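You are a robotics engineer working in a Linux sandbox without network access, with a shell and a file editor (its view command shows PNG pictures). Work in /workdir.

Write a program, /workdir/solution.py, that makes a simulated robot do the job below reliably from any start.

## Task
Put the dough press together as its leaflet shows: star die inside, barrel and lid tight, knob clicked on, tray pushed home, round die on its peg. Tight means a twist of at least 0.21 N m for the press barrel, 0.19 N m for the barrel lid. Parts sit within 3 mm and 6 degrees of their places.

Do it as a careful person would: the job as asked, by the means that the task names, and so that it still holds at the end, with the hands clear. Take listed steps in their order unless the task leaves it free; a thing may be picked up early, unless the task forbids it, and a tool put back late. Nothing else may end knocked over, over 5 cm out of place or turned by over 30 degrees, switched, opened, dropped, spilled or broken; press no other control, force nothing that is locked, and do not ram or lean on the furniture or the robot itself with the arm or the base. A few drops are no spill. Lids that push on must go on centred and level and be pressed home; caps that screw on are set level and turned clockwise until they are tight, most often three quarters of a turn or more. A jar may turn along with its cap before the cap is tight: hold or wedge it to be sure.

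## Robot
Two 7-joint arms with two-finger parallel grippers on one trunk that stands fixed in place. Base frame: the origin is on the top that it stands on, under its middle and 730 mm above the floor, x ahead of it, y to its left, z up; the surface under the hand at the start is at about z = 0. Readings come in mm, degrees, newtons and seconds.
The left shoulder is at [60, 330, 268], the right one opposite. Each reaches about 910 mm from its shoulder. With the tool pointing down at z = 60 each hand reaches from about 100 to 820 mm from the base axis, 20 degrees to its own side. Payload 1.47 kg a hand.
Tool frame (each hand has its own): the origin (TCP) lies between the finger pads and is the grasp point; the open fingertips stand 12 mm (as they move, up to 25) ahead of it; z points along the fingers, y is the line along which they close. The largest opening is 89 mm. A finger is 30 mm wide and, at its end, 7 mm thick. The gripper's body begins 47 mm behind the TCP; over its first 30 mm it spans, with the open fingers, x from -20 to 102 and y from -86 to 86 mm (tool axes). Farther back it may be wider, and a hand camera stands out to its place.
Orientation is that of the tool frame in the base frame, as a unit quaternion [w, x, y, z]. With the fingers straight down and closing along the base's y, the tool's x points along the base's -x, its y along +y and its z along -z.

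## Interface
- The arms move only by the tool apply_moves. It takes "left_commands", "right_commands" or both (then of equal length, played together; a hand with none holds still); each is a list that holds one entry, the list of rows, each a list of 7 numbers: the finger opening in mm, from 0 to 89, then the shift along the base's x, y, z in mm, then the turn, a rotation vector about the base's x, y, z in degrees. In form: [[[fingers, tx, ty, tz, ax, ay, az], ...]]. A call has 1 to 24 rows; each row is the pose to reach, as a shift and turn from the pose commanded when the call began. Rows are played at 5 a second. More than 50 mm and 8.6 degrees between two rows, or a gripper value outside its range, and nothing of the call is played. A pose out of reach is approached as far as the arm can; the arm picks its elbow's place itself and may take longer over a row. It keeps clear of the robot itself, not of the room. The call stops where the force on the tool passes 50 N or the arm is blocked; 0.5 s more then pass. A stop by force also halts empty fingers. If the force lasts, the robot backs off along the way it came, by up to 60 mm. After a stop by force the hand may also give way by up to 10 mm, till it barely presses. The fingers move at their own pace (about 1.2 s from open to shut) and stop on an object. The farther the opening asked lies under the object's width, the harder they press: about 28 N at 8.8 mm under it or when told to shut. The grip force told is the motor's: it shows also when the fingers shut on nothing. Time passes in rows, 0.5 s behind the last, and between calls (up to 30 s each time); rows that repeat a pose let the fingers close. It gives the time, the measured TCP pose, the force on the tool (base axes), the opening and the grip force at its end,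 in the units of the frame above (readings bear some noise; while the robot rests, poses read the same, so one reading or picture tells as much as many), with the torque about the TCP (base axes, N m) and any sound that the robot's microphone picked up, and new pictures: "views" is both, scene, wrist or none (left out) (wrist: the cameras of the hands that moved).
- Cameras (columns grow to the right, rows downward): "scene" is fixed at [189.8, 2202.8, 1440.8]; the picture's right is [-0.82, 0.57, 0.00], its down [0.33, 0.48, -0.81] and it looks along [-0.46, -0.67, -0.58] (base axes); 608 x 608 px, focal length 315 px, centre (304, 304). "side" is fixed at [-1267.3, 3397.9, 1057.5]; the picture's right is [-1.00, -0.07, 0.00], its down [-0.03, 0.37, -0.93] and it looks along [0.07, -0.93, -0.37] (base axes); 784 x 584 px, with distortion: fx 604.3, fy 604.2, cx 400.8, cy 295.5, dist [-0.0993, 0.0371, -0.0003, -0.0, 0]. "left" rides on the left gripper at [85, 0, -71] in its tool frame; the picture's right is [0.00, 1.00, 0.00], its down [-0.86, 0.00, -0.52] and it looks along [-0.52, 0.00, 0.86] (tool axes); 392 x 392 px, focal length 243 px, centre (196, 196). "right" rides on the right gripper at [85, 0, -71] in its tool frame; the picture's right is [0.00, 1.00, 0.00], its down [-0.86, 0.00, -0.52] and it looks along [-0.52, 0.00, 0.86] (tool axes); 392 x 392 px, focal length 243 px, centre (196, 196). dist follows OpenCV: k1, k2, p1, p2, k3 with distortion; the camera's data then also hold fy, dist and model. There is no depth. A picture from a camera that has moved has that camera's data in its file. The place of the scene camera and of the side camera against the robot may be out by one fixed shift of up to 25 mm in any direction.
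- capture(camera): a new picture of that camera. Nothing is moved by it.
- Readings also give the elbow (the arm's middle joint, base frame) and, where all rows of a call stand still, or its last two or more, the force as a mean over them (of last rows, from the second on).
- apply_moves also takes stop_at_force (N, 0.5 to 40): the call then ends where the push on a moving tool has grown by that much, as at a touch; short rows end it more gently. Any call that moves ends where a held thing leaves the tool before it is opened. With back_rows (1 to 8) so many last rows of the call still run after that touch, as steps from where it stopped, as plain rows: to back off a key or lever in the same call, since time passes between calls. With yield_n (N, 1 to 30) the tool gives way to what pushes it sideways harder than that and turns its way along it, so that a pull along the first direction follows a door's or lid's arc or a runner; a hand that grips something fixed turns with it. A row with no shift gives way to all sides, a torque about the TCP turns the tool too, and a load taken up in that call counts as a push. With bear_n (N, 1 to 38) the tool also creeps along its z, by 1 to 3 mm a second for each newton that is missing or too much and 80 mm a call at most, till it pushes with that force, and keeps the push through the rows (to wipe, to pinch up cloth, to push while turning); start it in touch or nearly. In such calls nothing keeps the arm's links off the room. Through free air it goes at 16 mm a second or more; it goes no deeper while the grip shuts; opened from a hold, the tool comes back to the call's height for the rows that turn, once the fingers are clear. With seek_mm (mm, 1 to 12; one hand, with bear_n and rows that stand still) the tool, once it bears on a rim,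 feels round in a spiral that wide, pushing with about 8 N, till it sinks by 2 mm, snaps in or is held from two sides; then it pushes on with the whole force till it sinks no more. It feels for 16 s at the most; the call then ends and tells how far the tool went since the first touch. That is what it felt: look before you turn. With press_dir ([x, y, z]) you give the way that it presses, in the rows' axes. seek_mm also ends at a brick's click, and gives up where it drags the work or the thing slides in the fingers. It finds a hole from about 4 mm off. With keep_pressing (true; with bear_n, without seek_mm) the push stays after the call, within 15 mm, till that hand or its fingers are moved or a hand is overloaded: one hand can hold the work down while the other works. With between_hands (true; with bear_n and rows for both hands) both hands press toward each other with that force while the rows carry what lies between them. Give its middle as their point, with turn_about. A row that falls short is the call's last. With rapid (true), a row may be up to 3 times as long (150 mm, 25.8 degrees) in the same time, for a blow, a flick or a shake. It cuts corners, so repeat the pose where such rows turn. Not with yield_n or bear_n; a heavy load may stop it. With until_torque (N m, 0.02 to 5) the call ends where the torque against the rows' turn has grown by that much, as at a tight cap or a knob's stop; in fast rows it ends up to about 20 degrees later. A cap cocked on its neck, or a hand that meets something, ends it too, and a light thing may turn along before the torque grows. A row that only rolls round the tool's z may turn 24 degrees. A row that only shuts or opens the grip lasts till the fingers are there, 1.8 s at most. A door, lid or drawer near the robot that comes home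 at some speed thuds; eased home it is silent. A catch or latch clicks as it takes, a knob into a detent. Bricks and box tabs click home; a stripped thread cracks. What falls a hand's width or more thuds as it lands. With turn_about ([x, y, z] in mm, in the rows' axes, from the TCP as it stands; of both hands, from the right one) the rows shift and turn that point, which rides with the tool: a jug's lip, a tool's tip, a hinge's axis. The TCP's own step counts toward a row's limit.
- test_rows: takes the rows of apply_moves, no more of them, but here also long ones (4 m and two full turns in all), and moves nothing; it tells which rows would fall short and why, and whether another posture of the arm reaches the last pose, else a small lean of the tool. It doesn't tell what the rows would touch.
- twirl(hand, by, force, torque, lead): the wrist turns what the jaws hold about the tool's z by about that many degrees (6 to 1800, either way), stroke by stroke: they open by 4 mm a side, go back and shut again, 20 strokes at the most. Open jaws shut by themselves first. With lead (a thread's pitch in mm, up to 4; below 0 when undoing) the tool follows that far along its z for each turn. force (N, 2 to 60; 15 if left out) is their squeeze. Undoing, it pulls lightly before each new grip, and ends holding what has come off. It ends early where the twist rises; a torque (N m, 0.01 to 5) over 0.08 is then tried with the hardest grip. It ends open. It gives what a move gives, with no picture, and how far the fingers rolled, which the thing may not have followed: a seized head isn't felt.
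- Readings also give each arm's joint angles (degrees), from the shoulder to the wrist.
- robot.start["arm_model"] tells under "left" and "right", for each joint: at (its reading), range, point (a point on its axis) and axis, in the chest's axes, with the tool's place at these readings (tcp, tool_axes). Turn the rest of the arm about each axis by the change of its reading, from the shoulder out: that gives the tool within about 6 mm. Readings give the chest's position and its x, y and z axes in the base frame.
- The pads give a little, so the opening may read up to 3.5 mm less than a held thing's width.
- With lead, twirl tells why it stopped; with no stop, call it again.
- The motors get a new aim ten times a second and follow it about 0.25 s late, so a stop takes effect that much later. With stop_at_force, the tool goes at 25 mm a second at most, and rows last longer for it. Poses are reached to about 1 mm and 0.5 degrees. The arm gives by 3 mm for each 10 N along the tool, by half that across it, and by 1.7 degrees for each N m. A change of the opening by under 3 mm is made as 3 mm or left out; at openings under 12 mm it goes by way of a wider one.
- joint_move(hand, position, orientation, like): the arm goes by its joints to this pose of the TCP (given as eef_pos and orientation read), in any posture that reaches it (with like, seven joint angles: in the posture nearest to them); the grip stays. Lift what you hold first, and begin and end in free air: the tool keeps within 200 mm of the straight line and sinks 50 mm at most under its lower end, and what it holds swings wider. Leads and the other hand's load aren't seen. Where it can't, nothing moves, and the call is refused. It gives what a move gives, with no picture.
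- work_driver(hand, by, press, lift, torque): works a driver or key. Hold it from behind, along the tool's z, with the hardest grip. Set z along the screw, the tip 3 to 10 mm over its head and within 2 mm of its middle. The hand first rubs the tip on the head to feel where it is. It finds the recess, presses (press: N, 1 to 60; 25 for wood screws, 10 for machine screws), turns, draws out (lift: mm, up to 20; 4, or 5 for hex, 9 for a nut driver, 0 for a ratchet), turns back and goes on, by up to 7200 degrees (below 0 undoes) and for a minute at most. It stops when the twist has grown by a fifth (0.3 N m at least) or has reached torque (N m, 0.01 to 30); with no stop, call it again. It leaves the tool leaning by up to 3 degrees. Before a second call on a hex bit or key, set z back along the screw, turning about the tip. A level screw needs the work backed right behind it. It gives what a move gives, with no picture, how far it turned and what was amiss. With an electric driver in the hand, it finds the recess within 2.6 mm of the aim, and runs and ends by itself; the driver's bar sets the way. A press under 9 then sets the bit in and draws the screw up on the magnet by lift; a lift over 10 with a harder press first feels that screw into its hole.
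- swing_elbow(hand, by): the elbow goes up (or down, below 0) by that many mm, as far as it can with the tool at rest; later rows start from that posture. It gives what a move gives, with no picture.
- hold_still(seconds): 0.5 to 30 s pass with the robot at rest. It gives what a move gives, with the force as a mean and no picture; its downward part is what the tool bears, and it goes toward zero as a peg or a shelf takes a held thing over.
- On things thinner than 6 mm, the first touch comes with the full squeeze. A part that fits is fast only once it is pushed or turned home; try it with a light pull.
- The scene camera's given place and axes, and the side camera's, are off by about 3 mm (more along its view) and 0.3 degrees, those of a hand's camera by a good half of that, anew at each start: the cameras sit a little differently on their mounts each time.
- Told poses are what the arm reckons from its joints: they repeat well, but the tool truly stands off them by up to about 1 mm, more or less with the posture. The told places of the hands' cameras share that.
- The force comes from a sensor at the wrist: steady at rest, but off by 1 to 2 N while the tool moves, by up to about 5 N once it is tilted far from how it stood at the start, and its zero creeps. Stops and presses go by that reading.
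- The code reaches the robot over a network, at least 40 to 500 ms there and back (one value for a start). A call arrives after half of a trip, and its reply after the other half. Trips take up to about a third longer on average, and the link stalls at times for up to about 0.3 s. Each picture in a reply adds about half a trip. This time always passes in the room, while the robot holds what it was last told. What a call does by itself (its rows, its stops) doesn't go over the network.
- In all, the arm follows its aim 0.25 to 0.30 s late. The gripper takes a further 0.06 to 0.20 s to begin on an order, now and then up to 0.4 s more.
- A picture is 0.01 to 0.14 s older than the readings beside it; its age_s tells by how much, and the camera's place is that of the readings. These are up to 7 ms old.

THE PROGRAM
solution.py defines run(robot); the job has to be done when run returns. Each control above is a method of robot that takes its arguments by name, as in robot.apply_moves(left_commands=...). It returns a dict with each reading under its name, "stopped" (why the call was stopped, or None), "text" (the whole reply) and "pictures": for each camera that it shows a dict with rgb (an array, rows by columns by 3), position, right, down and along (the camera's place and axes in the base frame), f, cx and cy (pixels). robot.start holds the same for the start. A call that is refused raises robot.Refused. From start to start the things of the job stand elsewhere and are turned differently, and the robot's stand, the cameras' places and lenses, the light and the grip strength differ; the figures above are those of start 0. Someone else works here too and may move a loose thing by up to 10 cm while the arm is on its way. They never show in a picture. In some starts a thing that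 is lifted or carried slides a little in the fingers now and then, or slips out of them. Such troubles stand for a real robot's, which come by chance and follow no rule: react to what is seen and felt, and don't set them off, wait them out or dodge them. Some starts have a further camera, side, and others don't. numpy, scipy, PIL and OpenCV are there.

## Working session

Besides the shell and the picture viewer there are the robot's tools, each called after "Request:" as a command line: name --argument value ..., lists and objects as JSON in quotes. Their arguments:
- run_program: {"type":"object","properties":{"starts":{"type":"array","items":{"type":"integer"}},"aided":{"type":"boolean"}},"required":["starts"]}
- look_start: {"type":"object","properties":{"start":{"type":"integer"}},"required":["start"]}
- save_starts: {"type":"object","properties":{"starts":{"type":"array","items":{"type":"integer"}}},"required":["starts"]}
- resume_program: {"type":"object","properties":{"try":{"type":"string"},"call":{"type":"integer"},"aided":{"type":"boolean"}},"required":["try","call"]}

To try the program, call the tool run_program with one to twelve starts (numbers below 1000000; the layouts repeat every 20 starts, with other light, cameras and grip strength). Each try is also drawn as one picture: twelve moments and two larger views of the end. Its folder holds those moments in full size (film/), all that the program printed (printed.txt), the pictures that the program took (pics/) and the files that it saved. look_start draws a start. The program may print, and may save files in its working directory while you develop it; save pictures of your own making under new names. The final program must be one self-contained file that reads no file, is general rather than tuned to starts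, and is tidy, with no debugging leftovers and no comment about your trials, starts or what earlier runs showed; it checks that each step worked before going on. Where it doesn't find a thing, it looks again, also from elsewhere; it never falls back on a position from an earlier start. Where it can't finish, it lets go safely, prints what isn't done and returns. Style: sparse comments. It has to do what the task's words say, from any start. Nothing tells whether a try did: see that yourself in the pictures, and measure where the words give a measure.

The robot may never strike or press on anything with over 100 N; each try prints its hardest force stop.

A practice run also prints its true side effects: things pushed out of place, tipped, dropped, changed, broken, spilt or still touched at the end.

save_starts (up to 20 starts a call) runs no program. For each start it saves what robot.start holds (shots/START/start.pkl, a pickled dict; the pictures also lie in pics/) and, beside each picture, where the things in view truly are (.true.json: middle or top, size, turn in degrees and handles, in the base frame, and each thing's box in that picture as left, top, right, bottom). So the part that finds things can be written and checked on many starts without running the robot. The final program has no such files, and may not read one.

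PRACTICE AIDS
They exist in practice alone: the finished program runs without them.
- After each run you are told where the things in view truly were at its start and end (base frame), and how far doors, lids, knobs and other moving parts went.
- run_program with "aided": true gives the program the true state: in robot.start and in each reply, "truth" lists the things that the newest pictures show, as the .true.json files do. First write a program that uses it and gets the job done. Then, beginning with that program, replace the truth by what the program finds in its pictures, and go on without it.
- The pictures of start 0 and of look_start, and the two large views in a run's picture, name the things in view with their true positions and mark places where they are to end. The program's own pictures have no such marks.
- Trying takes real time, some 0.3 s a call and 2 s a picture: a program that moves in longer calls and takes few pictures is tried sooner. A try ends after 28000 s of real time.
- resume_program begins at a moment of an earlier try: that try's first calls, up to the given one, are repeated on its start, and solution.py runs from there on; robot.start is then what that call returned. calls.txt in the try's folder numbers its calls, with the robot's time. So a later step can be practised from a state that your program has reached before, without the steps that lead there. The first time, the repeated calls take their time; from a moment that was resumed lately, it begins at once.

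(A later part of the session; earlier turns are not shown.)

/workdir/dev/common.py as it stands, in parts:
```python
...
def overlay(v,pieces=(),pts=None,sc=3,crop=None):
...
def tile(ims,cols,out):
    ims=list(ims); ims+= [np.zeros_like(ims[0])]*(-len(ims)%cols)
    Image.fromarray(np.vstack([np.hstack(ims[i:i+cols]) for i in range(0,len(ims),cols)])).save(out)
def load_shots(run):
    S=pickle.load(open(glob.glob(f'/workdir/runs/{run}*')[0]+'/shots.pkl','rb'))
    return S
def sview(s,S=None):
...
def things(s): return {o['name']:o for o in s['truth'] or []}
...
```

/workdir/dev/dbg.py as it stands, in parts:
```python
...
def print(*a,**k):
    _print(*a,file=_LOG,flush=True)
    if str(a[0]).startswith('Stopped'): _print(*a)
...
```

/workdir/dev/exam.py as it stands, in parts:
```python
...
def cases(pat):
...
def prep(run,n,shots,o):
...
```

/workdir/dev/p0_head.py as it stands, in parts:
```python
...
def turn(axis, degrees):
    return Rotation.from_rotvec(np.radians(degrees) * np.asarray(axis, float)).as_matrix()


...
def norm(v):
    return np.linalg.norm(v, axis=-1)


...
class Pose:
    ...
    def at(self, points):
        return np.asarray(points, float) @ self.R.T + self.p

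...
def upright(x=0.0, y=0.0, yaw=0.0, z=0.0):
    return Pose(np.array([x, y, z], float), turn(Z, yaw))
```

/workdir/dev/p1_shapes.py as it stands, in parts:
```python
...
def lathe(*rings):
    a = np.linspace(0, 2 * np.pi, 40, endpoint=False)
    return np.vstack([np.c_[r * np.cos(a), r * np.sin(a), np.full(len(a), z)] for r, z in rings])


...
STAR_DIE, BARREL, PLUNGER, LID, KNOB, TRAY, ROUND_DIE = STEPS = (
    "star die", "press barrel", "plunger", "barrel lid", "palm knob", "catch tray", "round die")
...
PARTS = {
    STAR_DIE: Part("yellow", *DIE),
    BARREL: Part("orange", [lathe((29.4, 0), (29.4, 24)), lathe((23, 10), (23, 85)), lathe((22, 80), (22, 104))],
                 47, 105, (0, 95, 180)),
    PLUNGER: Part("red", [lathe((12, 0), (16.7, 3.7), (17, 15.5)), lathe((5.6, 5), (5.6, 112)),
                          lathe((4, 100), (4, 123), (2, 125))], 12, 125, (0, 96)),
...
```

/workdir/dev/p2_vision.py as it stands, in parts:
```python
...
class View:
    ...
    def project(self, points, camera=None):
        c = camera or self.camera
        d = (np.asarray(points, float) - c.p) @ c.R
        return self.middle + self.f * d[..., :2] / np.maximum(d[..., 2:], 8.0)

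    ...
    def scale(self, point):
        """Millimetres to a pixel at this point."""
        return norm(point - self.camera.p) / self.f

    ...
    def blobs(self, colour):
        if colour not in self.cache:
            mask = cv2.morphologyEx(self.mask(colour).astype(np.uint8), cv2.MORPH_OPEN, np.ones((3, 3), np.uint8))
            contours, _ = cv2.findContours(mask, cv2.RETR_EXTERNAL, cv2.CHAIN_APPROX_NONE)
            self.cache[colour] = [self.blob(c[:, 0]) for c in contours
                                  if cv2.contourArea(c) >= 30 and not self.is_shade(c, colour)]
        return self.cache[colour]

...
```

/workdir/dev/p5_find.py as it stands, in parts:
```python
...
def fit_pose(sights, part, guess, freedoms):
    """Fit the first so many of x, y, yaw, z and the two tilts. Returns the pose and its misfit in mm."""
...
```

```bash
cd /workdir/dev && cat p7_hands.py
```

```text
# Picking up and setting down

LEANS = (0, 15, -15, 30, -30, 45, -45, 56, -56)
GRIP = 14.0
COLLAR = 59.0
FINGERTIPS = np.array([(x, y, 0) for x in (-15, 15) for y in (-7, 7)])


@dataclass
class Grasp(Pose):
    """The tool's pose in a part's frame, the part's width there, and how little the grasp is liked."""
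    width: float
    cost: float = 0.0

    @property
    def opening(self):
        return max(self.width + 12, 30)


def tips_at(tips, R, width, cost=0.0):
    return Grasp(tips - tip_reach(width) * R[:, 2], R, width, cost)


def holds(name, pose):
    """For a part in this pose: the lines the fingers can close along, and spots for the pads with its width there."""
    part, up = PARTS[name], pose.R[2]
    if name == TRAY and abs(up[1]) > 0.7:
        return [Z], [(part.middle + [x, 20 * np.sign(up[1]), 0], part.height) for x in (42, -42)]
    if name == TRAY:
        return [Y], [(part.middle + x * X, part.width) for x in (0, 32, -32)]
    lines = [turn(Z, heading(up) + spin) @ Y for spin in range(0, 180, 12)]
    heights = {BARREL: (44, 60, 80), PLUNGER: (45, 65, 85)}.get(name, [part.height / 2])
    spots = [(height * Z, part.width) for height in heights] + [(12 * Z, COLLAR)] * (name == BARREL and pose.tilt > 45)
    return [line for line in lines if abs(line @ up) < 0.6], spots[-1:] if pose.tilt > 135 else spots


def free_grasps(name, pose, rest, leans=LEANS):
    """Grasps that keep the fingertips off the ground both in this pose and in that resting pose."""
    lines, spots = holds(name, pose)
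    grounds = [(p.R[2], PARTS[name].lowest(p) - p.p[2]) for p in (pose, rest)]
    grasps = []
    for y, (spot, width), lean in itertools.product(lines, spots, leans):
        z = turn(y, lean) @ np.cross(y, np.cross(y, pose.R[2]))
        z /= norm(z)
        x = np.cross(y, z)
        if any(z @ up > -0.45 for up, _ in grounds):
            continue
        room = [min(((spot + u * x) @ up - level - 3 - 15 * abs(x @ up) - (width / 2 + 13) * abs(y @ up)) / -(z @ up)
                    for up, level in grounds) for u in (0, 9, -9)]
        deepest, u = max(zip(np.minimum(room, 14), (0, 9, -9)), key=lambda option: option[0] - abs(option[1]) / 9)
        for depth, roll in itertools.product([deepest, 4][:int(deepest > -1) + int(deepest > 9)], (1, -1)):
            grasps.append(tips_at(spot + u * x + depth * z, np.c_[roll * x, roll * y, z], width,
                                  (14 - depth) / 3 + abs(lean) / 30 + 8 * abs(y @ pose.R[2]) + 4 * (width == COLLAR)))
    return grasps


def righted(name, pose):
    """The pose in which to let go of a part so that it ends on its foot; a squat one falls the last of the way."""
    tilt = {STAR_DIE: 35, ROUND_DIE: 35, KNOB: 20, LID: 20}.get(name, 0) * (pose.tilt > 60)
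    return PARTS[name].resting((turn(Z, heading(pose.R[2])) @ turn(Y, tilt)).T if tilt else np.eye(3))


def clears(name, pose, grasp):
    """Whether the gripper can come straight down to this grasp and shut without meeting the part elsewhere."""
    pieces, balls = PARTS[name].pieces, hand_balls(grasp.opening)
    way = (pose * grasp).at(balls[:, :3]) + LIFTS[:6, None, None] * Z
    if (solid_distance(way, pose, pieces) - balls[:, 3]).min() < 0.5:
        return False
    if len(pieces) == 1 or grasp.width == COLLAR:
        return True
    balls = hand_balls(grasp.width)
    return (solid_distance(grasp.at(balls[:, :3]), upright(), pieces[:1]) - balls[:, 3]).min() > 4


def gripper_gap(first, second):
    """Room between two grippers that hold one part by these grasps, as one comes and as the other goes."""
    ours, theirs = hand_balls(first.opening), hand_balls(second.opening)
    return min((norm(first.backed(a).at(ours[:, :3])[:, None] - second.backed(b).at(theirs[:, :3]))
                - ours[:, 3:] - theirs[:, 3]).min() for a, b in ((0, 0), (0, 15), (0, 35), (15, 0), (35, 0)))


class Hands(Looker):
    def descents(self, hand, poses, opening, skip=(), load=None):
        """For tool poses near things: the posture over each, and the cost of going straight down from there."""
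        balls = hand_balls(opening)
        q, cost = np.zeros((len(poses), 7)), np.full(len(poses), 2 * BARRED)
        heights = (placed(poses, balls, 0)[..., 2] - balls[:, 3]).min(1)
        clear = np.nonzero((self.tool_gap(poses, balls, skip) >= 1.5) & (heights >= 0.5))[0]
        if len(clear):
            poses = [poses[k] for k in clear]
            lifts = self.lifts(poses, self.tool_balls(hand, load), 35) if load else self.lifts(poses, balls, 110)
            things = np.min([self.tool_gap(poses, balls, skip, share * lifts) for share in (0, 0.1, 0.25, 0.5, 0.75, 1)], 0)
            q[clear], cost[clear] = self.postures(hand, [[pose.shifted(lift * Z), pose] for pose, lift in zip(poses, lifts)])
            cost[clear] += crowding(things)
        return q, cost

    def choose(self, name, grasps, afterwards):
        """The cheapest hand, grasp and posture over it; afterwards(hand, grasp) is the cost of what follows."""
        pose, options, best, least = self.bench.parts[name], [], None, BARRED
        grasps = [grasp for grasp in grasps if clears(name, pose, grasp)]
        for hand, opening in itertools.product(HANDS, {grasp.opening for grasp in grasps}):
            alike = [grasp for grasp in grasps if grasp.opening == opening]
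            q, cost = self.descents(hand, [pose * grasp for grasp in alike], opening, [name])
            options += zip(cost + [grasp.cost for grasp in alike], itertools.repeat(hand), alike, q)
        for k, (cost, hand, grasp, q) in enumerate(sorted(options, key=lambda option: option[0])):
            if cost > least - 1.5 or best and k > 40:
                break
            cost += afterwards(hand, grasp)
            if cost < least:
                best, least = (hand, grasp, q), cost
        if best is None:
            raise Awkward(f"there was no way to take the {name}")
        return best

    def close_on(self, hand, goal, grasp):
        """Move in to the goal and shut the fingers. Returns whether they now hold something of the right width."""
        if self.touch(hand, goal, 8, 5):
            return False
        self.grip(hand, grasp.width - GRIP)
        return abs(self.width(hand) - grasp.width + 1.5) < 4

    def pick(self, name, grasps, afterwards):
        """Take the part by one of these grasps and lift it. Returns the hand, or None where it has to be sought anew."""
        part, bench = PARTS[name], self.bench
        hand, grasp, q = self.choose(name, grasps, afterwards)
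        self.travel(hand, q)
        self.grip(hand, grasp.opening)
        if not self.still_there(hand, name):
            return None
        self.go(hand, (bench.parts[name] * grasp).shifted(55 * Z))
        if not self.still_there(hand, name):
            return None
        pose = bench.parts[name]
        self.go(hand, (pose * grasp).shifted(50 * Z))
        view = self.close_on(hand, pose * grasp, grasp) and self.look(hand)
        if not view or bare_share(view, part, pose) > 0.6:
            self.grip(hand, grasp.opening + 6)
            self.go(hand, (pose * grasp).shifted(55 * Z))
            bench.forget(name)
            self.whim += 2
            return None
        held = view.tool.inverse() * bench.parts.pop(name)
        held.p[1] = grasp.inverse().p[1]
        sag = None if name == PLUNGER else fit_slide(view, part, view.tool * held)
        self.load[hand] = Load(name, held, self.width(hand), settled(name, pose), sag)
        self.rise(hand)
        return hand

    def check_hold(self, hand):
        """See whether the part has slid in the fingers since it was taken, and allow for it."""
        load, view = self.load[hand], self.look(hand)
        sag = None if load.sag is None else fit_slide(view, PARTS[load.name], view.tool * load.held)
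        if sag is not None and abs(sag - load.sag) > 2:
            load.held = load.held.shifted((load.sag - sag) * view.tool.R[2])

    def let_go(self, hand, pose):
        """Open the fingers and leave the part in this pose."""
        load, self.load[hand] = self.load[hand], None
        self.bench.parts[load.name], self.doubt[load.name] = pose, 3.0
        self.grip(hand, max(load.width + 14, 30))

    def free_spots(self, hands, name):
        """Clear places on the table that these arms reach with ease."""
        bench = self.bench
        spots = np.array([(x, y, 0) for x in range(200, 601, 40) for y in range(-520, 441, 40)], float)
        room = np.min([np.minimum(bench.room_distance(spots + z * Z), bench.clutter_distance(spots + z * Z, [name]))
                       for z in (10, 60)], 0)
        cost = np.max([np.abs(norm(spots - self.arms[hand].foot) - 400) for hand in hands], 0) \
            + norm(spots - bench.stand.p) / 3 + 4 * np.maximum(0, 130 - room) + 1000 * (room < 75)
        return spots[np.argsort(cost)[:12:2]]

    def set_down_plan(self, hand, load, then=()):
        """The best place to rest the load so that one of the (hand, grasp) pairs in then can take it again.

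        Returns its pose there, a posture over it, and the cost."""
        then = [pair for pair in then if pair[0] == hand] or then
        spots = self.free_spots({hand, *(h for h, _ in then)}, load.name)
        frames = [upright(*spot[:2], yaw) for spot in spots for yaw in YAWS[::2]]
        places, rest = [frame * load.rest for frame in frames], settled(load.name, load.rest)
        poses = [place * load.held.inverse() for place in places]
        q, cost = self.descents(hand, poses, max(load.width + 14, 30), [load.name], load)
        cost += np.arange(len(places)) // 12 / 4
        if then:
            cost += np.min([self.descents(h, [f * rest * g for f in frames], g.opening, [load.name])[1] for h, g in then], 0)
        best = int(np.argmin(cost))
        return places[best], q[best], cost[best]

    def set_down(self, hand, then=()):
        load = self.load[hand]
        place, q, cost = self.set_down_plan(hand, load, then)
        if cost >= BARRED:
            place, q, cost = self.set_down_plan(hand, load)
        if cost >= BARRED:
            raise Trouble(f"there was no place to set the {load.name} down")
        self.travel(hand, q)
        goal = place * load.held.inverse()
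        self.go(hand, goal.shifted(25 * Z))
        self.touch(hand, goal.shifted(-14 * Z))
        self.let_go(hand, place)
        self.go(hand, self.aim[hand].backed(50).shifted(10 * Z))
        if load.name in self.bench.tumbled:
            self.bench.forget(load.name)

    def move(self, name, rest, then=()):
        """Take the part and set it on a free spot in this resting pose."""
        def afterwards(hand, grasp):
            return self.set_down_plan(hand, Load(name, grasp.inverse(), grasp.width, rest))[2] + 8 * (hand not in dict(then or [(hand, 0)]))

        hand = self.pick(name, free_grasps(name, self.bench.parts[name], rest), afterwards)
        if hand:
            self.load[hand].rest = rest
            self.set_down(hand, then)

    def meeting(self, giver, first, seconds):
        """Where the hands can meet in the air: the part's pose, the taker's grasp and each arm's posture before it."""
        taker, options = other(giver), []
        spots = [np.array([x, y, z]) for x in (250, 330) for y in (-120, 0, 120) for z in (250, 340)]
        turns = [turn(Z, 90 * self.arms[taker].inward + swing) @ turn(Y, pitch) @ turn(Z, roll)
                 for swing in (-25, 25) for pitch in (90, 130) for roll in range(0, 360, 45)]
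        for second in seconds:
            places = [Pose(spot, R) * second.inverse() for spot in spots for R in turns]
            q, cost = {}, np.array([place.p[2] / 100 for place in places])
            for hand, grasp in ((giver, first), (taker, second)):
                tracks = [[(place * grasp).backed(80), place * grasp] for place in places]
                q[hand], strain = self.postures(hand, tracks)
                for poses in zip(*tracks):
                    cost += strain / 2 + crowding(self.tool_gap(poses, hand_balls(grasp.opening)) - ROOM)
            for k in np.argsort(cost)[:20]:
                if between(self.arms[giver].balls(q[giver][k]), self.arms[taker].balls(q[taker][k])[0])[0] > ROOM:
                    options.append((cost[k], places[k], second, {hand: q[hand][k] for hand in HANDS}))
        cost, *plan = min(options, key=lambda option: option[0], default=[BARRED])
        if cost >= BARRED:
            raise Trouble("there was no place for the hands to meet")
        return plan

    def turn_over(self, name, then):
        """Take a part that lies the wrong way up, pass it to the other hand and set it on its foot."""
        pose, seconds = self.bench.parts[name], free_grasps(name, upright(), upright(), (0,))

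        def partners(grasp):
            merits = [min(gripper_gap(grasp, second), 12) - second.cost / 3 for second in seconds]
            return [seconds[k] for k in np.argsort(merits)[:-3:-1] if merits[k] > 1]

        giver = self.pick(name, free_grasps(name, pose, pose, LEANS[:5]), lambda _, grasp: BARRED * (not partners(grasp)))
        if not giver:
            return
        taker, load = other(giver), self.load[giver]
        first = load.held.inverse()
        first = Grasp(first.p, first.R, load.width)
        place, second, postures = self.meeting(giver, first, partners(first))
        self.travel(giver, postures[giver])
        self.grip(taker, second.opening + 4)
        self.follow(taker, postures[taker])
        self.go(giver, place * first)
        self.go(taker, (place * second).backed(40))
        if not self.close_on(taker, place * second, second):
            self.grip(taker, second.opening + 4)
            self.go(taker, (place * second).backed(80))
            raise Trouble(f"the {name} could not be passed to the other hand")
        self.load = {giver: None, taker: Load(name, second.inverse(), self.width(taker), upright())}
        self.grip(giver, first.opening)
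        self.go(giver, (place * first).backed(80))
        self.go(taker, (place * second).backed(80))
        self.set_down(taker, then)

    def ways_out(self, name):
        """Straight ways along which the part can slide, the one that ends in the most open place first."""
        bench, pose, ways = self.bench, self.bench.parts[name], []
        points, middle = pose.at(PARTS[name].points) + 3 * Z, pose.at(PARTS[name].middle)

        def room(points):
            feet = [rod_distance(points, arm.foot, arm.foot + 260 * Z, 62) for arm in self.arms.values()]
            return np.min([bench.room_distance(points), bench.clutter_distance(points, [name]), *feet])

        for yaw in YAWS:
            steps = np.arange(15.0, 121, 15)[:, None] * (turn(Z, yaw) @ X)
            free = np.logical_and.accumulate([room(points + step) > min(room(points), 0) - 1 for step in steps])
            if free[1]:
                end = middle + steps[free][-1]
                ways.append((room(end + [[0, 0, 30], [0, 0, 70]]) - norm(end[:2] - [300, 0]) / 4, steps[free][-1]))
        return [way for _, way in sorted(ways, key=lambda way: -way[0])]

    def drag(self, name):
        """Press shut fingertips on a part that they can't get round, and draw it toward open table."""
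        part, pose, balls = PARTS[name], self.bench.parts[name], hand_balls(0)
        middle, top = pose.at(part.middle), pose.at(part.points)[:, 2].max()
        spot, starts = np.r_[middle[:2], top - (4 if part.cavity is None else 12)], []
        for yaw, lean, roll in itertools.product(YAWS, (20, 40, 55), range(0, 360, 90)):
            R = turn(Z, yaw) @ turn(Y, lean) @ DOWN @ turn(Z, roll)
            corners = FINGERTIPS @ R.T
            starts.append(tips_at(spot - corners[corners[:, 2].argsort()[:2]].mean(0), R, 0))
        reaches = {hand: self.descents(hand, starts, 0, [name]) for hand in HANDS}
        for way, hand in itertools.product(self.ways_out(name)[:5], sorted(HANDS, key=lambda hand: reaches[hand][1].min())):
            q, cost = reaches[hand]
            some = np.argsort(cost)[:30]
            tracks = [[starts[k].shifted(share * way) for share in np.linspace(0, 1, 5)] for k in some]
            cost = cost[some] + self.postures(hand, tracks)[1] + [crowding(self.tool_gap(t, balls, [name]).min()) for t in tracks]
            if cost.min() < BARRED:
                break
        else:
            raise Awkward(f"there was no way to get at the {name}")
        best = some[cost.argmin()]
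        self.travel(hand, q[best])
        self.grip(hand, 0)
        self.bench.forget(name, middle + way)
        self.go(hand, starts[best].shifted(30 * Z))
        if self.touch(hand, starts[best].shifted(-12 * Z)):
            self.go(hand, self.aim[hand].shifted(-1.5 * Z))
        self.line(hand, self.aim[hand].shifted(way), 4, stop_at_force=15)

    def straighten(self, name, then):
        """Bring the part a step nearer to standing on its foot where one of the pairs in then can take it."""
        pose = self.bench.parts[name]
        rest = settled(name, pose)
        with suppress(Awkward):
            if pose.tilt > 115 or name == TRAY and abs(pose.R[2, 1]) > 0.7:
                return self.turn_over(name, then)
            return self.move(name, righted(name, pose), then)
        with suppress(Awkward):
            if rest.tilt > 1:
                righting = [g for g in free_grasps(name, rest, righted(name, rest), (45, -45)) if g.width != COLLAR]
                return self.move(name, rest, list(itertools.product(HANDS, righting[-4:])))
        self.drag(name)
```

```bash
cd /workdir/dev && cat p8_job.py dbg.py x4.py exam.py
```

```text
# The job

# Heights of the fingertips over a round part's foot as it is put in place
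TIPS = {STAR_DIE: [4.5], BARREL: [62, 80], PLUNGER: [92], LID: [3], KNOB: [4], ROUND_DIE: [2.5]}
# Where the tray's middle is along its rails as it is set on the plate, and how far its ends are from the middle
MOUTH, TRAY_END = -120.0, 56.0


def seating_grasps(name):
    """Grasps by which the part can be put in place: from above, or across the tray with the fingertips over the rails."""
    width = PARTS[name].width
    if name != TRAY:
        return [tips_at(height * Z, turn(Z, yaw) @ DOWN, width, 3 * k) for k, height in enumerate(TIPS[name]) for yaw in YAWS]
    grasps = []
    for end, x, lean, roll in itertools.product((0, 180), (-44, -33, -22), (-10, 0, 10, 20, 30), (0, 180)):
        tips = turn(Z, end) @ [x, 0, 11 + 15 * abs(np.sin(np.radians(lean)))]
        grasps.append(tips_at(tips, turn(Z, end) @ turn(Y, -lean) @ DOWN @ turn(Z, roll), width))
    return grasps


class Job(Hands):
    def foot(self, hand):
        """The pose of the held part in the stand's frame."""
        return self.bench.stand.inverse() * self.pose(hand) * self.load[hand].held

    def seating_plan(self, hand, load):
        """How best to bring the load to its seat: its pose at the end, a posture to begin from, and the cost."""
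        if load.name == TRAY:
            return self.sliding_plan(hand, load)
        seat, grasp = SEATS[load.name], load.held.inverse()
        places = [self.bench.stand * seat.pose(yaw) for yaw in YAWS]
        poses = [place * grasp for place in places]
        balls = hand_balls(max(load.width + 14, 30))
        things = self.tool_gap(poses, balls[balls[:, 2] < -15], [load.name])
        lift = seat.entry + 35 - seat.z
        lift -= min(0, self.headroom(poses, self.tool_balls(hand, load), lift).min())
        best, q, cost = self.cheapest(hand, [[pose.shifted(lift * Z), pose] for pose in poses], crowding(things))
        return places[best], q, cost

    def sliding_plan(self, hand, load):
        """The tray is slid in as far as the gripper has room, if it can be till the plate bears it."""
        grasp, stops = load.held.inverse(), np.linspace(MOUTH, SEATS[TRAY].x, 34)
        yaw = 180 * (grasp.at(tip_reach(load.width) * Z)[0] > 0)
        places = [self.bench.stand * upright(x, 0, yaw, PLATE_TOP) for x in stops]
        poses = [place * grasp for place in places]
        balls = hand_balls(load.width + 14)
        balls[balls[:, 2] < -30, 3] += 2.5
        room = np.minimum.accumulate(self.tool_gap(poses, balls, [TRAY]))
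        last = max(int((room > 0.5).sum()) - 1, 0)
        q, cost = self.descents(hand, poses[:1], load.width, [TRAY], load)
        cost = cost[0] + self.postures(hand, [[poses[0], poses[last]]])[1][0] / 2
        return places[last], q[0], cost + (len(stops) - last) / 8 + max(0, -72 - stops[last]) + BARRED * (stops[last] < -79)

    def fetch(self, name):
        """Find the part, set it right if need be, take it and bring it to the press. Returns the hand and its goal."""
        def seating(hand, grasp):
            return self.seating_plan(hand, Load(name, grasp.inverse(), grasp.width, upright()))[2]

        def uses():
            return [pair for pair in itertools.product(HANDS, grasps[::len(grasps) // 8]) if seating(*pair) < BARRED]

        grasps = seating_grasps(name)
        for _ in range(8):
            try:
                pose = self.locate(name)
                if pose.tilt > 3 or name == TRAY and pose.p[2] > 5:
                    raise Awkward(f"the {name} does not stand on its foot")
                hand = self.pick(name, grasps, seating)
            except Awkward:
                self.straighten(name, uses())
                continue
            if hand:
                place, q, cost = self.seating_plan(hand, self.load[hand])
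                if cost < BARRED:
                    self.travel(hand, q)
                    self.check_hold(hand)
                    return hand, place
                self.set_down(hand, uses())
        raise Trouble(f"the {name} could not be taken")

    def lower(self, name):
        """Fetch a round part and lower it till it rests where it should. Returns the hand, which has let go."""
        (hand, place), seat = self.fetch(name), SEATS[name]
        load = self.load[hand]
        for feeling_round in (False, True) * 2:
            if feeling_round:
                self.play(hand, np.zeros((3, 6)), bear_n=8, seek_mm=5)
                self.go(hand, self.aim[hand].shifted(2 * Z))
            else:
                self.go(hand, (place * load.held.inverse()).shifted((seat.entry + 18 - seat.z) * Z))
            self.touch(hand, self.aim[hand].shifted((seat.z - 12 - self.foot(hand).p[2]) * Z))
            self.check_hold(hand)
            tips_on_neck = name == STAR_DIE and self.pose(hand).p[2] - tip_reach(load.width) < NECK_TOP + 1
            if self.foot(hand).p[2] < seat.z + seat.proud + (15 if name == PLUNGER else 2) or tips_on_neck:
                self.let_go(hand, place)
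                return hand
        raise Trouble(f"the {name} did not go down into its place")

    def feel(self, hand, top, R, opening):
        """Touch down with the fingertips on this point of the stand's frame. Returns how far over it they stopped."""
        goal = tips_at(self.bench.stand.at(top), R, opening)
        self.go(hand, Pose(np.r_[self.aim[hand].p[:2], goal.p[2] + 22], self.aim[hand].R))
        self.grip(hand, opening)
        self.go(hand, goal.shifted(18 * Z))
        self.touch(hand, goal.shifted(-6 * Z), step=1.5)
        return self.pose(hand).p[2] - goal.p[2]

    def standing_out(self, hand, name):
        """How far a round part's top stands over its place."""
        seat, axes = SEATS[name], self.aim[hand].R
        R = turn(Z, heading(axes[:, 1]) - 90) @ DOWN
        return self.feel(hand, seat.pose().at(PARTS[name].height * Z), R, seat.feeler)

    def conclude(self, hand, name, fault):
        """Take the hand away, and count the part as fitted unless there is a fault."""
        self.go(hand, self.aim[hand].shifted(25 * Z))
        if fault:
            self.bench.forget(name, self.pose(hand).p)
            raise Trouble(f"the {name} {fault}")
        self.bench.fitted.add(name)

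    def drop_in(self, name):
        hand = self.lower(name)
        self.conclude(hand, name, abs(self.standing_out(hand, name)) > 2.2 and "does not sit in its place")

    def twirl(self, hand, by, **options):
        text = self.call("twirl", hand=hand, by=by, force=15, lead=float(np.copysign(3, by)), **options)["text"]
        self.aimed(hand)
        self.opening[hand] = self.width(hand)
        return text

    def screw_on(self, name):
        hand = self.lower(name)
        grasp, opening = self.aim[hand], self.opening[hand]
        tight = any("rose to the torque" in self.twirl(hand, 1100, torque=0.35) for _ in range(2))
        fault = abs(self.standing_out(hand, name)) > 2.2 or not tight
        if fault:
            self.go(hand, self.aim[hand].shifted(5 * Z))
            self.grip(hand, opening)
            self.touch(hand, grasp.shifted(-3 * Z))
            self.twirl(hand, -900)
            self.grip(hand, opening)
        self.conclude(hand, name, fault and "did not screw down tight")

    def click_on(self, name):
        hand, clicked = self.lower(name), False
        height = self.standing_out(hand, name)
        for force in (33, 40):
            if not clicked and height > -3:
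                heard = "snap" in self.line(hand, self.aim[hand].shifted(-30 * Z), 1.5, stop_at_force=force)["text"]
                before, height = height, self.standing_out(hand, name)
                clicked = heard or before - height > 0.7
        self.conclude(hand, name, abs(height) > (2.2 if clicked else 1.0) and "did not click on")

    def push_home(self, x):
        """Push the tray, its middle now at x, to its stop with shut fingertips. Returns the hand and whether it is home."""
        stand, home, balls, options = self.bench.stand, SEATS[TRAY].x, hand_balls(0), []
        rim = SEATS[TRAY].pose().at([-TRAY_END, 0, PARTS[TRAY].height])

        def behind(x, lean, roll):
            R = turn(Y, -lean) @ DOWN @ turn(Z, roll)
            corner = FINGERTIPS[np.argmax(FINGERTIPS @ R[0])] @ R.T
            return stand * tips_at(np.array([x - TRAY_END - corner[0], 0, 30 - corner[2]]), R, 0)

        for first, last, roll in itertools.product((-10, 0, 10, 20), (8, 16, 25), range(0, 360, 45)):
            poses = [behind(*step, roll) for step in np.linspace([x - 9, first], [home, last], 6)]
            feeling = tips_at(stand.at(rim), poses[-1].R, 0)
            room = self.tool_gap(poses + [feeling], balls[balls[:, 2] < -15], [TRAY]).min()
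            options.append((crowding(room) + abs(last - first) / 15 + 2 * (roll % 90 > 0) + 2 * (roll % 180 > 0), poses[0], poses[-1]))
        extra, starts, ends = zip(*sorted(options, key=lambda option: option[0])[:30])
        plans = []
        for hand in HANDS:
            q, cost = self.descents(hand, starts, 0, [TRAY])
            cost += extra + self.postures(hand, list(zip(starts, ends)))[1] + 3 * (hand in self.parked)
            plans += zip(cost, itertools.repeat(hand), q, starts, ends)
        cost, hand, q, start, end = min(plans, key=lambda plan: plan[0])
        if cost >= BARRED:
            raise Trouble("there was no room to push the tray home")
        self.travel(hand, q)
        self.grip(hand, 0)
        self.go(hand, start.shifted(30 * Z))
        if self.touch(hand, start, step=4):
            return hand, False
        self.touch(hand, end.shifted(6 * stand.R[:, 0]), 8, 3)
        tips = (stand.inverse() * self.pose(hand)).at(FINGERTIPS + tip_reach(0) * Z)
        short = home - TRAY_END - tips[:, 0].max()
        self.go(hand, self.aim[hand].shifted(-4 * stand.R[:, 0]))
        return hand, -4 < short < 2.8 and abs(self.feel(hand, rim, end.R, 0)) < 2.5

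    def between_rails(self, hand):
        """Lower the tray's front onto the plate; where it lands on a rail, try a little to either side."""
        for side in (0, 1.5, -1.5, 0, 3, -3):
            self.go(hand, self.aim[hand].shifted((PLATE_TOP + 14 - self.foot(hand).p[2]) * Z))
            front = max(self.foot(hand).at([TRAY_END * X, -TRAY_END * X]), key=lambda end: end[0])
            self.go(hand, self.aim[hand].shifted((side - front[1]) * self.bench.stand.R[:, 1]))
            self.line(hand, self.aim[hand].shifted(-18 * Z), 1.5, stop_at_force=4)
            if self.foot(hand).p[2] < PLATE_TOP + 3.5:
                return
        raise Trouble("the tray did not go down between its rails")

    def start_tray(self):
        """Fetch the tray, set its front on the plate and slide it between the rails. Returns how far along it is."""
        (hand, place), stand = self.fetch(TRAY), self.bench.stand
        way = stand.R[:, 0]
        reach = (place.p - stand.p) @ way
        mouth = (place * self.load[hand].held.inverse()).shifted((MOUTH - reach) * way)
        self.go(hand, mouth.shifted(24 * Z))
        self.check_hold(hand)
        self.between_rails(hand)
        self.touch(hand, self.aim[hand].shifted((reach - MOUTH) * way + Z), 8, 3)
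        x = self.foot(hand).p[0]
        if x < min(reach - 5, -80):
            raise Trouble("the tray caught on its rails")
        self.let_go(hand, stand * upright(x, 0, 0, PLATE_TOP))
        self.go(hand, self.aim[hand].backed(35))
        return x

    def slide_in(self, name):
        pose = self.bench.stand.inverse() * self.locate(name)
        x, y, z = pose.p - PLATE_TOP * Z
        on_rails = x > -86 and abs(y) < 4 and abs(z) < 3 and pose.tilt < 4 and abs(pose.R[1, 0]) < 0.1
        hand, home = self.push_home(x if on_rails else self.start_tray())
        self.bench.parts[name] = self.bench.stand * SEATS[name].pose()
        self.conclude(hand, name, not home and "is not home")

    def recover(self, name):
        """After trouble: put down what is held, look for the part anew, and plan a little differently from now on."""
        self.whim += 2
        self.call("hold_still", seconds=2.0)
        for hand in HANDS:
            self.aimed(hand)
        for hand, load in list(self.load.items()):
            if load:
                self.set_down(hand)
                self.bench.forget(load.name, self.pose(hand).p)
        self.bench.forget(name)

    def fit(self, name):
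        step = {BARREL: self.screw_on, LID: self.screw_on, KNOB: self.click_on, TRAY: self.slide_in}.get(name, self.drop_in)
        troubles, self.whim = [], 0.0
        while len(troubles) < 12 and sum(isinstance(trouble, Missing) for trouble in troubles) < 2:
            try:
                if troubles:
                    self.recover(name)
                return step(name)
            except Trouble as trouble:
                troubles.append(trouble)
        raise troubles[-1]

    def withdraw(self):
        """Leave nothing in the hands, and take them out of the way."""
        for hand in HANDS:
            for _ in range(3):
                try:
                    self.aimed(hand)
                    if self.load[hand]:
                        self.put_away(hand)
                    self.park(hand, self.joints(other(hand)))
                    break
                except Trouble:
                    self.whim += 2

    def put_away(self, hand):
        try:
            self.set_down(hand)
        except Trouble:
            if self.load[hand]:
                self.touch(hand, self.aim[hand].shifted(-self.aim[hand].p[2] * Z), step=4)
                self.let_go(hand, self.pose(hand) * self.load[hand].held)


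def run(robot):
    job = Job(robot)
    try:
        job.survey()
        for name in STEPS:
            job.fit(name)
    except Trouble as trouble:
        print(f"Stopped, as {trouble}. Not fitted: {', '.join(name for name in STEPS if name not in job.bench.fitted)}.")
    job.withdraw()


import pickle as _pk, time as _time
np.set_printoptions(suppress=True,linewidth=200,precision=1)
_print=print; _LOG=open('log.txt','w')
def print(*a,**k):
    _print(*a,file=_LOG,flush=True)
    if str(a[0]).startswith('Stopped'): _print(*a)
SHOTS=[]; TRUTH={}; NCALL=[0]
class _Robot:
    def __init__(s,r): s.r=r; s.start=r.start; s.Refused=r.Refused; s.job=None
    def __getattr__(s,control):
        def f(**a):
            import sys
            self=s.job
            fr=sys._getframe(2); names=[]
            while fr and len(names)<5 and fr.f_code.co_name not in('run','<module>'):
                if fr.f_code.co_name not in('play','<genexpr>','<lambda>','look','line','w','call'): names.append(fr.f_code.co_name)
                fr=fr.f_back
            where='<'.join(names)
            try: r=getattr(s.r,control)(**a)
            except s.Refused as e:
                print('REFUSED',where,e); raise
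            self.state.update(r); NCALL[0]+=1
            if r.get('truth'): TRUTH.update({o['name']:o for o in r['truth']})
            h=a.get('hand') or a.get('camera') or ('left' if 'left_commands' in a else 'right' if 'right_commands' in a else None)
            if control=='capture':
                L=self.load[h]
                SHOTS.append(dict(r['pictures'][h],hand=h,tag=where,pose=(self.pose(h).p,self.pose(h).R),st={k:v for k,v in self.state.items() if k not in('pictures','arm_model','text')},
                  fix=self.fix[h] and (self.fix[h].p,self.fix[h].R),load=L and (L.name,L.held.p,L.held.R),truth=r.get('truth'),call=NCALL[0],
                  leaflet=self.bench.leaflet and (self.bench.leaflet.p,self.bench.leaflet.R),
                  stand=self.bench.stand and (self.bench.stand.p,self.bench.stand.R),parts={n:(p.p,p.R) for n,p in self.bench.parts.items()}))
                note=''
                if L and r.get('truth'):
                    n=L.name; T=self.pose(h); P=T*L.held
                    for o in r['truth']:
                        if o['name']==n: note=f" HELD {n} off(tool) {(np.array(o['centre'])-P.at(PARTS[n].middle))@T.R} tilt {o['tilt']} vs {P.tilt:.0f}"
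                print(f'{NCALL[0]} shot{len(SHOTS)-1} {h} {where}'+note)
            elif control=='hold_still':
                if 'heard' in r['text']: print('heard while still',[l for l in r['text'].split('\n') if 'heard' in l])
            elif h:
                known=('clock','left_','right_','chest','head pan','left joints','right joints','hardest press','stops so far')
                extra=[l for l in r['text'].split('\n') if not l.startswith(known)]
                opt={k:v for k,v in a.items() if k not in('hand','position','orientation','like') and 'commands' not in k}
                P=self.pose(h)
                print(f"{NCALL[0]} t{r['clock']} {h[0]} {where} {opt or ''} p{P.p} tilt{np.degrees(np.arccos(np.clip(-P.R[2,2],-1,1))):.1f} F{np.array(r[h+'_force'])} M{r[h+'_moment']} w{self.width(h)}/{r[h+'_finger_force']} q{self.joints(h).round().astype(int).tolist()}"+(f" like-err{np.abs(self.joints(h)-a['like']).max():.0f}" if 'like' in a else '')+(' !! '+' | '.join(extra) if extra else ''))
            return r
        return f
_init=Mover.__init__
def _i(self,robot):
    robot=_Robot(robot); robot.job=self; _init(self,robot)
Mover.__init__=_i
_ti=Trouble.__init__
def _t(self,*a): _ti(self,*a); print('TROUBLE',type(self).__name__,*a)
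Trouble.__init__=_t
def _wrap(cls,name,show):
    f=getattr(cls,name)
    def w(self,*a,**k):
        t=_time.process_time(); r=f(self,*a,**k); m=show(self,a,r)
        if m is not None: print(name.upper(),m,f'cpu{_time.process_time()-t:.1f}')
        return r
    setattr(cls,name,w)
def _cmp(self,n):
    p=self.bench.parts.get(n); o=TRUTH.get(n)
    return f"{n} {p and p.at(PARTS[n].middle)} tilt {p and round(p.tilt)} truth {o and (o['centre'],o['tilt'])}"
_wrap(Job,'feel',lambda s,a,r:f'{r:.1f}')
_wrap(Job,'push_home',lambda s,a,r:f'from {a[0]:.1f} {r[1]}')
_wrap(Job,'foot',lambda s,a,r:f'{s.load[a[0]].name} {r.p}')
_wrap(Job,'examine',lambda s,a,r:_cmp(s,a[0]))
_wrap(Job,'choose',lambda s,a,r:_cmp(s,a[0])+f' {r[0]} n{len(a[1])}')
_wrap(Job,'route',lambda s,a,r:'none' if not r else f'{len(r)}' if len(r)>1 else None)
_wrap(Job,'meeting',lambda s,a,r:f'{r[0].p}')
_wrap(Job,'survey',lambda s,a,r:f'{s.bench.stand.p} {heading(s.bench.stand.R[:,0]):.2f} leaflet {s.bench.leaflet and s.bench.leaflet.p} {s.doubt}')
_fs=fit_slide
def fit_slide(*a):
    r=_fs(*a); print('SLIDE',r); return r
def _save():
    _pk.dump(SHOTS,open('shots.pkl','wb'))
_run=run
def run(robot):
    t=_time.process_time()
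    try: _run(robot)
    except Exception as e:
        import traceback; print(traceback.format_exc()); _print('EXC',repr(e)[:150])
    finally:
        _save(); print('cpu',round(_time.process_time()-t),'calls',NCALL[0])


_leg=Mover.leg; _dropped=set(); _rng=np.random.default_rng(int(_time.time()*1000)%100000)
def _l(self,hand,q,halvings=3):
    L=self.load[hand]
    if L and L.name not in _dropped and _rng.random()<0.55:
        _dropped.add(L.name)
        _leg(self,hand,self.joints(hand)+(q-self.joints(hand))*_rng.uniform(0.2,1),halvings)
        a=_rng.uniform(0,2*np.pi); ax=np.array([np.cos(a),np.sin(a),0])*_rng.uniform(0,5); v=np.r_[_rng.normal(0,6,2),8]
        self.load[hand]=None; self.bench.forget(L.name,self.pose(hand).p)
        self.play(hand,[np.r_[v*k,ax*k] for k in (1,2,3)])
        self.opening[hand]=L.width+20
        self.play(hand,[np.r_[v*k,-ax*k] for k in (1,2,3)])
        raise Trouble(f"TEST drop of {L.name}")
    return _leg(self,hand,q,halvings)
Mover.leg=_l
_wrap(Job,'drag',lambda s,a,r:a[0])
exec(open('/workdir/dev/repro.py').read())
import re
def cases(pat):
    for d in sorted(glob.glob(f'/workdir/runs/{pat}*')):
        run=d.split('/')[-1]; ks=[]; S=None
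        for l in open(d+'/log.txt'):
            m=re.match(r'\d+ shot(\d+) \w+ (\S+)',l)
            if m: ks=(ks+[int(m[1])]) if m[2].startswith('look_at<examine') else []
            m=re.match(r'EXAMINE (.*?) (\[|None)',l)
            if m and len(ks)>=2:
                S=S or load_shots(run); n=m[1]; o=next((things(S[k]).get(n) for k in ks if n in things(S[k])),None)
                if o: yield run,n,[S[k] for k in ks],o
                ks=[]
def prep(run,n,shots,o):
    s=shots[-1]; j=Looker.__new__(Looker); b=j.bench=Bench()
    b.stand=Pose(*s['stand']); b.leaflet=s['leaflet'] and Pose(*s['leaflet']); b.parts={m:Pose(*p) for m,p in s['parts'].items() if m!=n}; b.fitted=set(STEPS[:STEPS.index(n)])
    sights=[]
    for s in shots:
        v=sview(s); c=v.project(np.array(o['centre'],float))
        bl=[x for x in j.candidates(v,n) if x.hidden<0.45 and norm(x.centre-c)*v.scale(np.array(o['centre']))<45]
        if bl: sights.append((v,max(bl,key=lambda x:x.area)))
    return b,sights
if __name__=='__main__':
  for pat in sys.argv[2:]:
    for run,n,shots,o in cases(pat):
        if sys.argv[1] not in n: continue
        b,sights=prep(run,n,shots,o)
        if len(sights)<2: continue
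        p,e=fit_anywhere(sights,n,b); d=p.at(PARTS[n].middle)-o['centre']
        bad=np.abs(d).max()>3.5 or abs(p.tilt-o['tilt'])>(20 if n==KNOB else 5) and not('die' in n and abs(180-p.tilt-o['tilt'])<5) or e>3
        print('BAD' if bad else 'ok ',run,shots[0]['call'],n,len(sights),d.round(1),round(p.tilt),o['tilt'],o['centre'],f'e{e:.2f}',flush=True)
```

```bash
cd /workdir/dev && export OMP_NUM_THREADS=1 && cat repro.py common.py | head -80; time python3 exam.py lid 01 02 2>&1 | tail -30
```

```text
exec(open('/workdir/dev/feas.py').read().split("if __name__")[0])
def from_shot(run,k=-1):
    S=load_shots(run); s=S[k]
    i=int(run.split('start')[1])%20
    class R: start=pickle.load(open(f'/workdir/shots/{i}/start.pkl','rb'))
    j=Job(R); j.state.update(s['st'])
    j.bench.stand=Pose(*s['stand']); j.bench.leaflet=s['leaflet'] and Pose(*s['leaflet'])
    j.bench.parts={n:Pose(*p) for n,p in s['parts'].items()}
    return j,S
import pickle,json,sys,glob
from PIL import Image
for f in sorted(glob.glob('/workdir/dev/p[0-9]_*.py')): exec(compile(open(f).read(),f,'exec'))
np.set_printoptions(suppress=True,linewidth=200,precision=2)
def q2R(q): return Rotation.from_quat([q[1],q[2],q[3],q[0]]).as_matrix()
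def startview(i,h):
    s=pickle.load(open(f'/workdir/shots/{i}/start.pkl','rb'))
    return View(s['pictures'][h],Pose(np.array(s[h+'_eef_pos']),q2R(s[h+'_orientation'])),89)
def shotview(s,g=None):
    if g is None: g=s['st'][s['hand']+'_grip_width'] if 'st' in s else 89
    return View(s,Pose(*s['pose']),g)
def overlay(v,pieces=(),pts=None,sc=3,crop=None):
    im=cv2.resize(np.clip(v.rgb,0,255).astype(np.uint8),None,fx=sc,fy=sc,interpolation=cv2.INTER_CUBIC)
    for p in pieces:
        h=cv2.convexHull(((v.project(p)+0.5)*sc-0.5).astype(np.float32))
        cv2.polylines(im,[np.round(h*8).astype(np.int32)],True,(255,255,255),1,cv2.LINE_AA,3)
    if pts is not None:
        for q in pts:
            x,y=np.round((q+0.5)*sc-0.5).astype(int)
            if 0<=x<im.shape[1] and 0<=y<im.shape[0]: im[y,x]=(0,255,255)
    if crop is not None:
        c,w=crop; x,y=(np.array(c)*sc).astype(int); im=np.pad(im,((w,w),(w,w),(0,0)))[y+w//2:y+w//2+w,x+w//2:x+w//2+w]
    return im[::-1,::-1]
def tile(ims,cols,out):
    ims=list(ims); ims+= [np.zeros_like(ims[0])]*(-len(ims)%cols)
    Image.fromarray(np.vstack([np.hstack(ims[i:i+cols]) for i in range(0,len(ims),cols)])).save(out)
def load_shots(run):
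    S=pickle.load(open(glob.glob(f'/workdir/runs/{run}*')[0]+'/shots.pkl','rb'))
    return S
def sview(s,S=None):
    v=shotview(s)
    f=s['fix'] or (S and next((t['fix'] for t in S if t['fix'] and t['hand']==s['hand']),None))
    if f: v.camera=v.told*Pose(*f)
    if s.get('stand'):
        b=Bench(); b.stand=Pose(*s['stand']); b.parts={n:Pose(*p) for n,p in s['parts'].items()}
        b.fitted={n for n,p in b.parts.items() if norm(p.p-b.stand.at(SEATS[n].pose().p))<1}
        v.screens=b.screens(); v.screened=v.paint(v.screens)
    return v
def true_pose(o):
    n=o['name']; c=np.array(o['centre'],float)
    if o['tilt']==0: return upright(c[0],c[1],o['yaw']+90,round(c[2]-PARTS[n].height/2-0.01))
def things(s): return {o['name']:o for o in s['truth'] or []}
def middle(n): return PARTS[n].middle
def tilt(p): return p.tilt
BAD 019_start3 193 barrel lid 3 [ 0.4  0.4 10.5] 180 180 [463.0, -149.0, 10.0] e0.15
BAD 019_start3 207 barrel lid 3 [ 0.3  0.4 10.5] 180 180 [463.0, -149.0, 10.0] e0.13
BAD 019_start3 221 barrel lid 3 [-0.   0.1 10.5] 180 180 [463.0, -149.0, 10.0] e0.64
BAD 019_start3 237 barrel lid 3 [ 0.3  0.5 10.5] 180 180 [463.0, -149.0, 10.0] e0.18
BAD 019_start3 252 barrel lid 3 [ 0.2  0.2 10.5] 180 180 [463.0, -149.0, 10.0] e0.19
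BAD 019_start3 269 barrel lid 3 [0.  0.1 7.2] 180 180 [463.0, -149.0, 10.0] e0.18
BAD 019_start3 285 barrel lid 3 [0.1 0.7 6.6] 180 180 [463.0, -149.0, 10.0] e0.17
BAD 019_start3 300 barrel lid 3 [ 0.1  0.2 10.5] 180 180 [463.0, -149.0, 10.0] e0.15
BAD 019_start3 319 barrel lid 3 [0.4 0.4 8. ] 180 180 [463.0, -149.0, 10.0] e0.18
BAD 019_start3 333 barrel lid 3 [0.2 0.3 8. ] 180 180 [463.0, -149.0, 10.0] e0.21
BAD 019_start3 348 barrel lid 3 [-0.2  0.5  7.6] 180 180 [463.0, -149.0, 10.0] e0.19
BAD 020_start14 341 barrel lid 3 [ 0.3 -0.6 10.5] 180 180 [362.0, 41.0, 10.0] e0.12
ok  020_start14 424 barrel lid 3 [ 0.9 -1.  -0. ] 0 0 [439.0, 241.0, 10.0] e0.33
ok  020_start3 462 barrel lid 3 [0.3 0.4 0. ] 0 0 [439.0, 104.0, 10.0] e0.31
real	0m14.493s
user	0m13.164s
sys	0m1.002s
```

```bash
cd /workdir/dev && export OMP_NUM_THREADS=1 && cat > t14.py <<'E'
exec(open('/workdir/dev/exam.py').read().split("if __name__=='__main__':\n  for pat")[0])
ims=[]
for pat in ('020_start14','019_start3','020_start3'):
    k=0
    for run,n,shots,o in cases(pat):
        if 'lid' not in n: continue
        k+=1
        if k>(2 if '14' in pat else 1): break
        b,sights=prep(run,n,shots,o)
        c=np.array(o['centre'],float)
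        P=Pose(c+10*Z,turn(Y,180)) if o['tilt']>90 else upright(c[0],c[1])
        for v,bl in sights:
            ims.append(overlay(v,[P.at(lathe((27.8,0))),P.at(lathe((27.8,20)))],bl.outline,sc=5,crop=(bl.centre,340)))
tile(ims,3,'/workdir/v/a.png')
E
python3 t14.py
```

```text
(no output)
```

View /workdir/v/a.png

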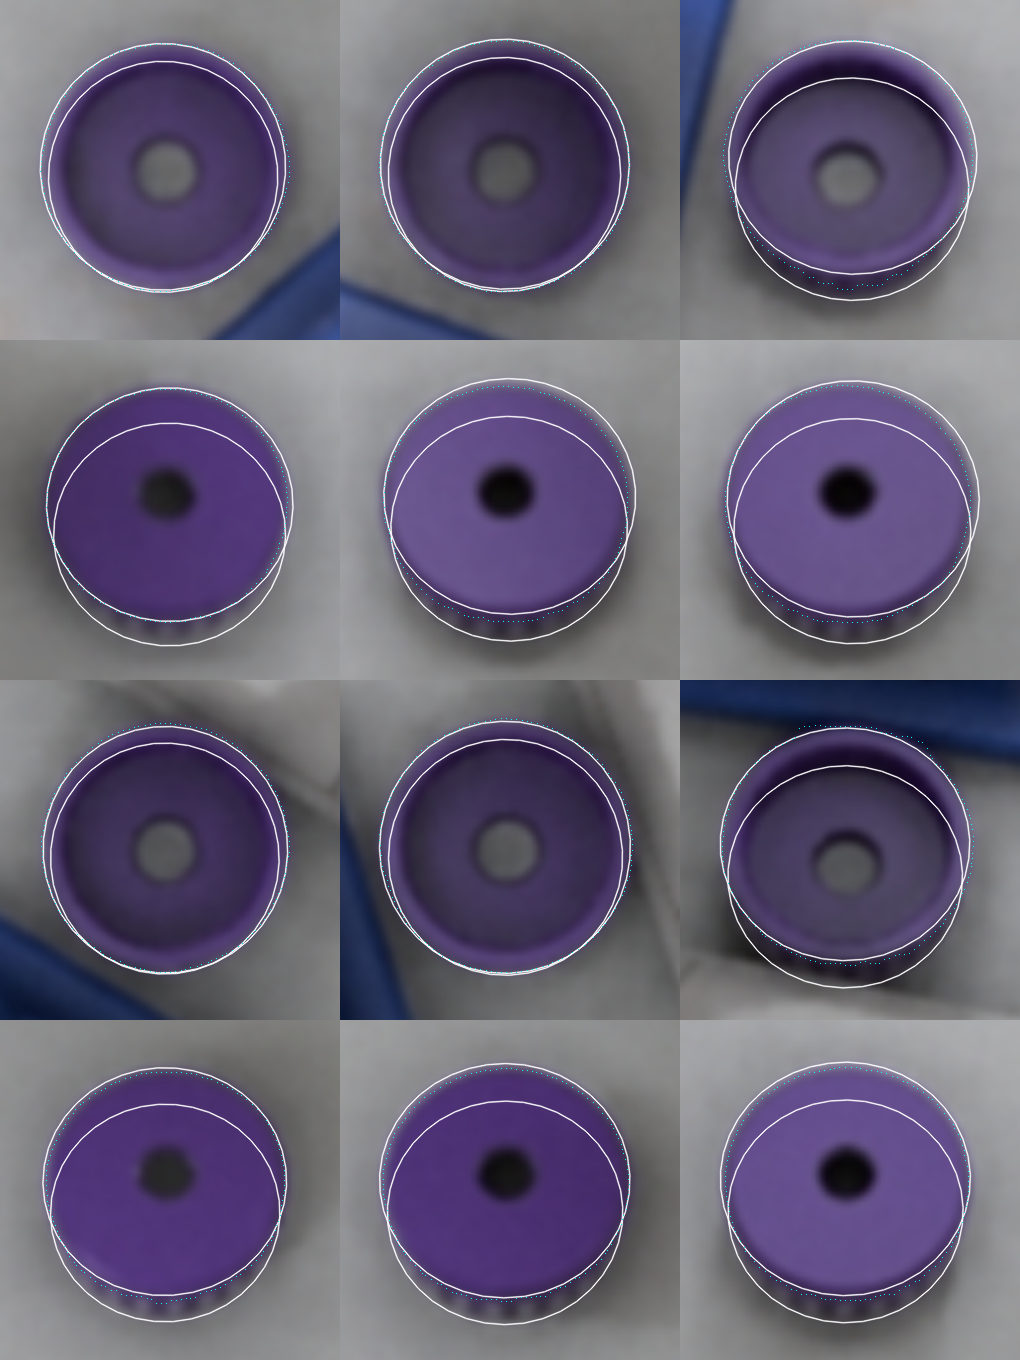

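```bash
cd /workdir/dev && export OMP_NUM_THREADS=1 && cat > t15.py <<'E'
exec(open('/workdir/dev/exam.py').read().split("if __name__=='__main__':\n  for pat")[0])
import copy
data=[]
for d in sorted(glob.glob('/workdir/runs/019_*')):
    S=load_shots(d.split('/')[-1]); c=0
    for s in S:
        o=things(s).get(LID)
        if not o or o['tilt']!=0 or o['centre'][2]!=10 or not s['fix'] or s['load']: continue
        v=sview(s); cen=np.array(o['centre'],float)
        if norm(cen-v.camera.p)>330: continue
        bl=[x for x in v.blobs('purple') if x.hidden<0.3 and norm(x.centre-v.project(cen))*v.scale(cen)<20]
        if bl: data.append((v,bl[0],cen,s['tag']))
print(len(data))
old=PARTS[LID]
for label,pieces,face in [('old',old.pieces,old.face),
   ('a',[lathe((27.8,0),(27.8,17),(27.4,18.5))],lathe((25,18.5))),
   ('b',[lathe((27.8,0),(27.8,17),(27.4,18.5))],lathe((26.5,19))),
   ('c',[lathe((28,0),(27.8,17),(27.2,19.5))],lathe((26.8,19.5))),
   ('d',[lathe((28,0),(27.8,17),(27.2,19.5))],lathe((26,19.5)))]:
    part=copy.copy(old); part.pieces=pieces; part.face=face
    R=[]
    for v,bl,cen,tag in data:
        p,e=fit_pose([(v,bl)],part,upright(cen[0]+2,cen[1]-2),3)
        d=(p.p-cen)[:2]; u=(cen-v.camera.p)[:2]; u/=norm(u)
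        R.append([d@u,np.cross(np.r_[u,0],np.r_[d,0])[2],e,norm(cen-v.camera.p)<200])
    R=np.array(R)
    for m in (0,1):
        r=R[R[:,3]==m]; print(label,m,len(r),r[:,:3].mean(0),r[:,:3].std(0))
E
python3 t15.py
```

```text
43
old 0 17 [ 0.39 -0.08  0.3 ] [0.7  0.64 0.08]
old 1 26 [0.24 0.2  0.33] [0.77 0.66 0.07]
a 0 17 [ 1.73 -0.02  0.36] [0.66 0.59 0.08]
a 1 26 [1.5  0.21 0.36] [0.73 0.58 0.05]
b 0 17 [ 0.04 -0.2   0.4 ] [0.79 0.67 0.09]
b 1 26 [0.08 0.16 0.42] [0.9  0.5  0.06]
c 0 17 [-0.52 -0.15  0.44] [0.85 0.62 0.09]
c 1 26 [-0.93  0.13  0.48] [0.95 0.47 0.09]
d 0 17 [ 0.32 -0.1   0.41] [0.76 0.68 0.09]
d 1 26 [0.04 0.13 0.43] [0.93 0.49 0.08]
```

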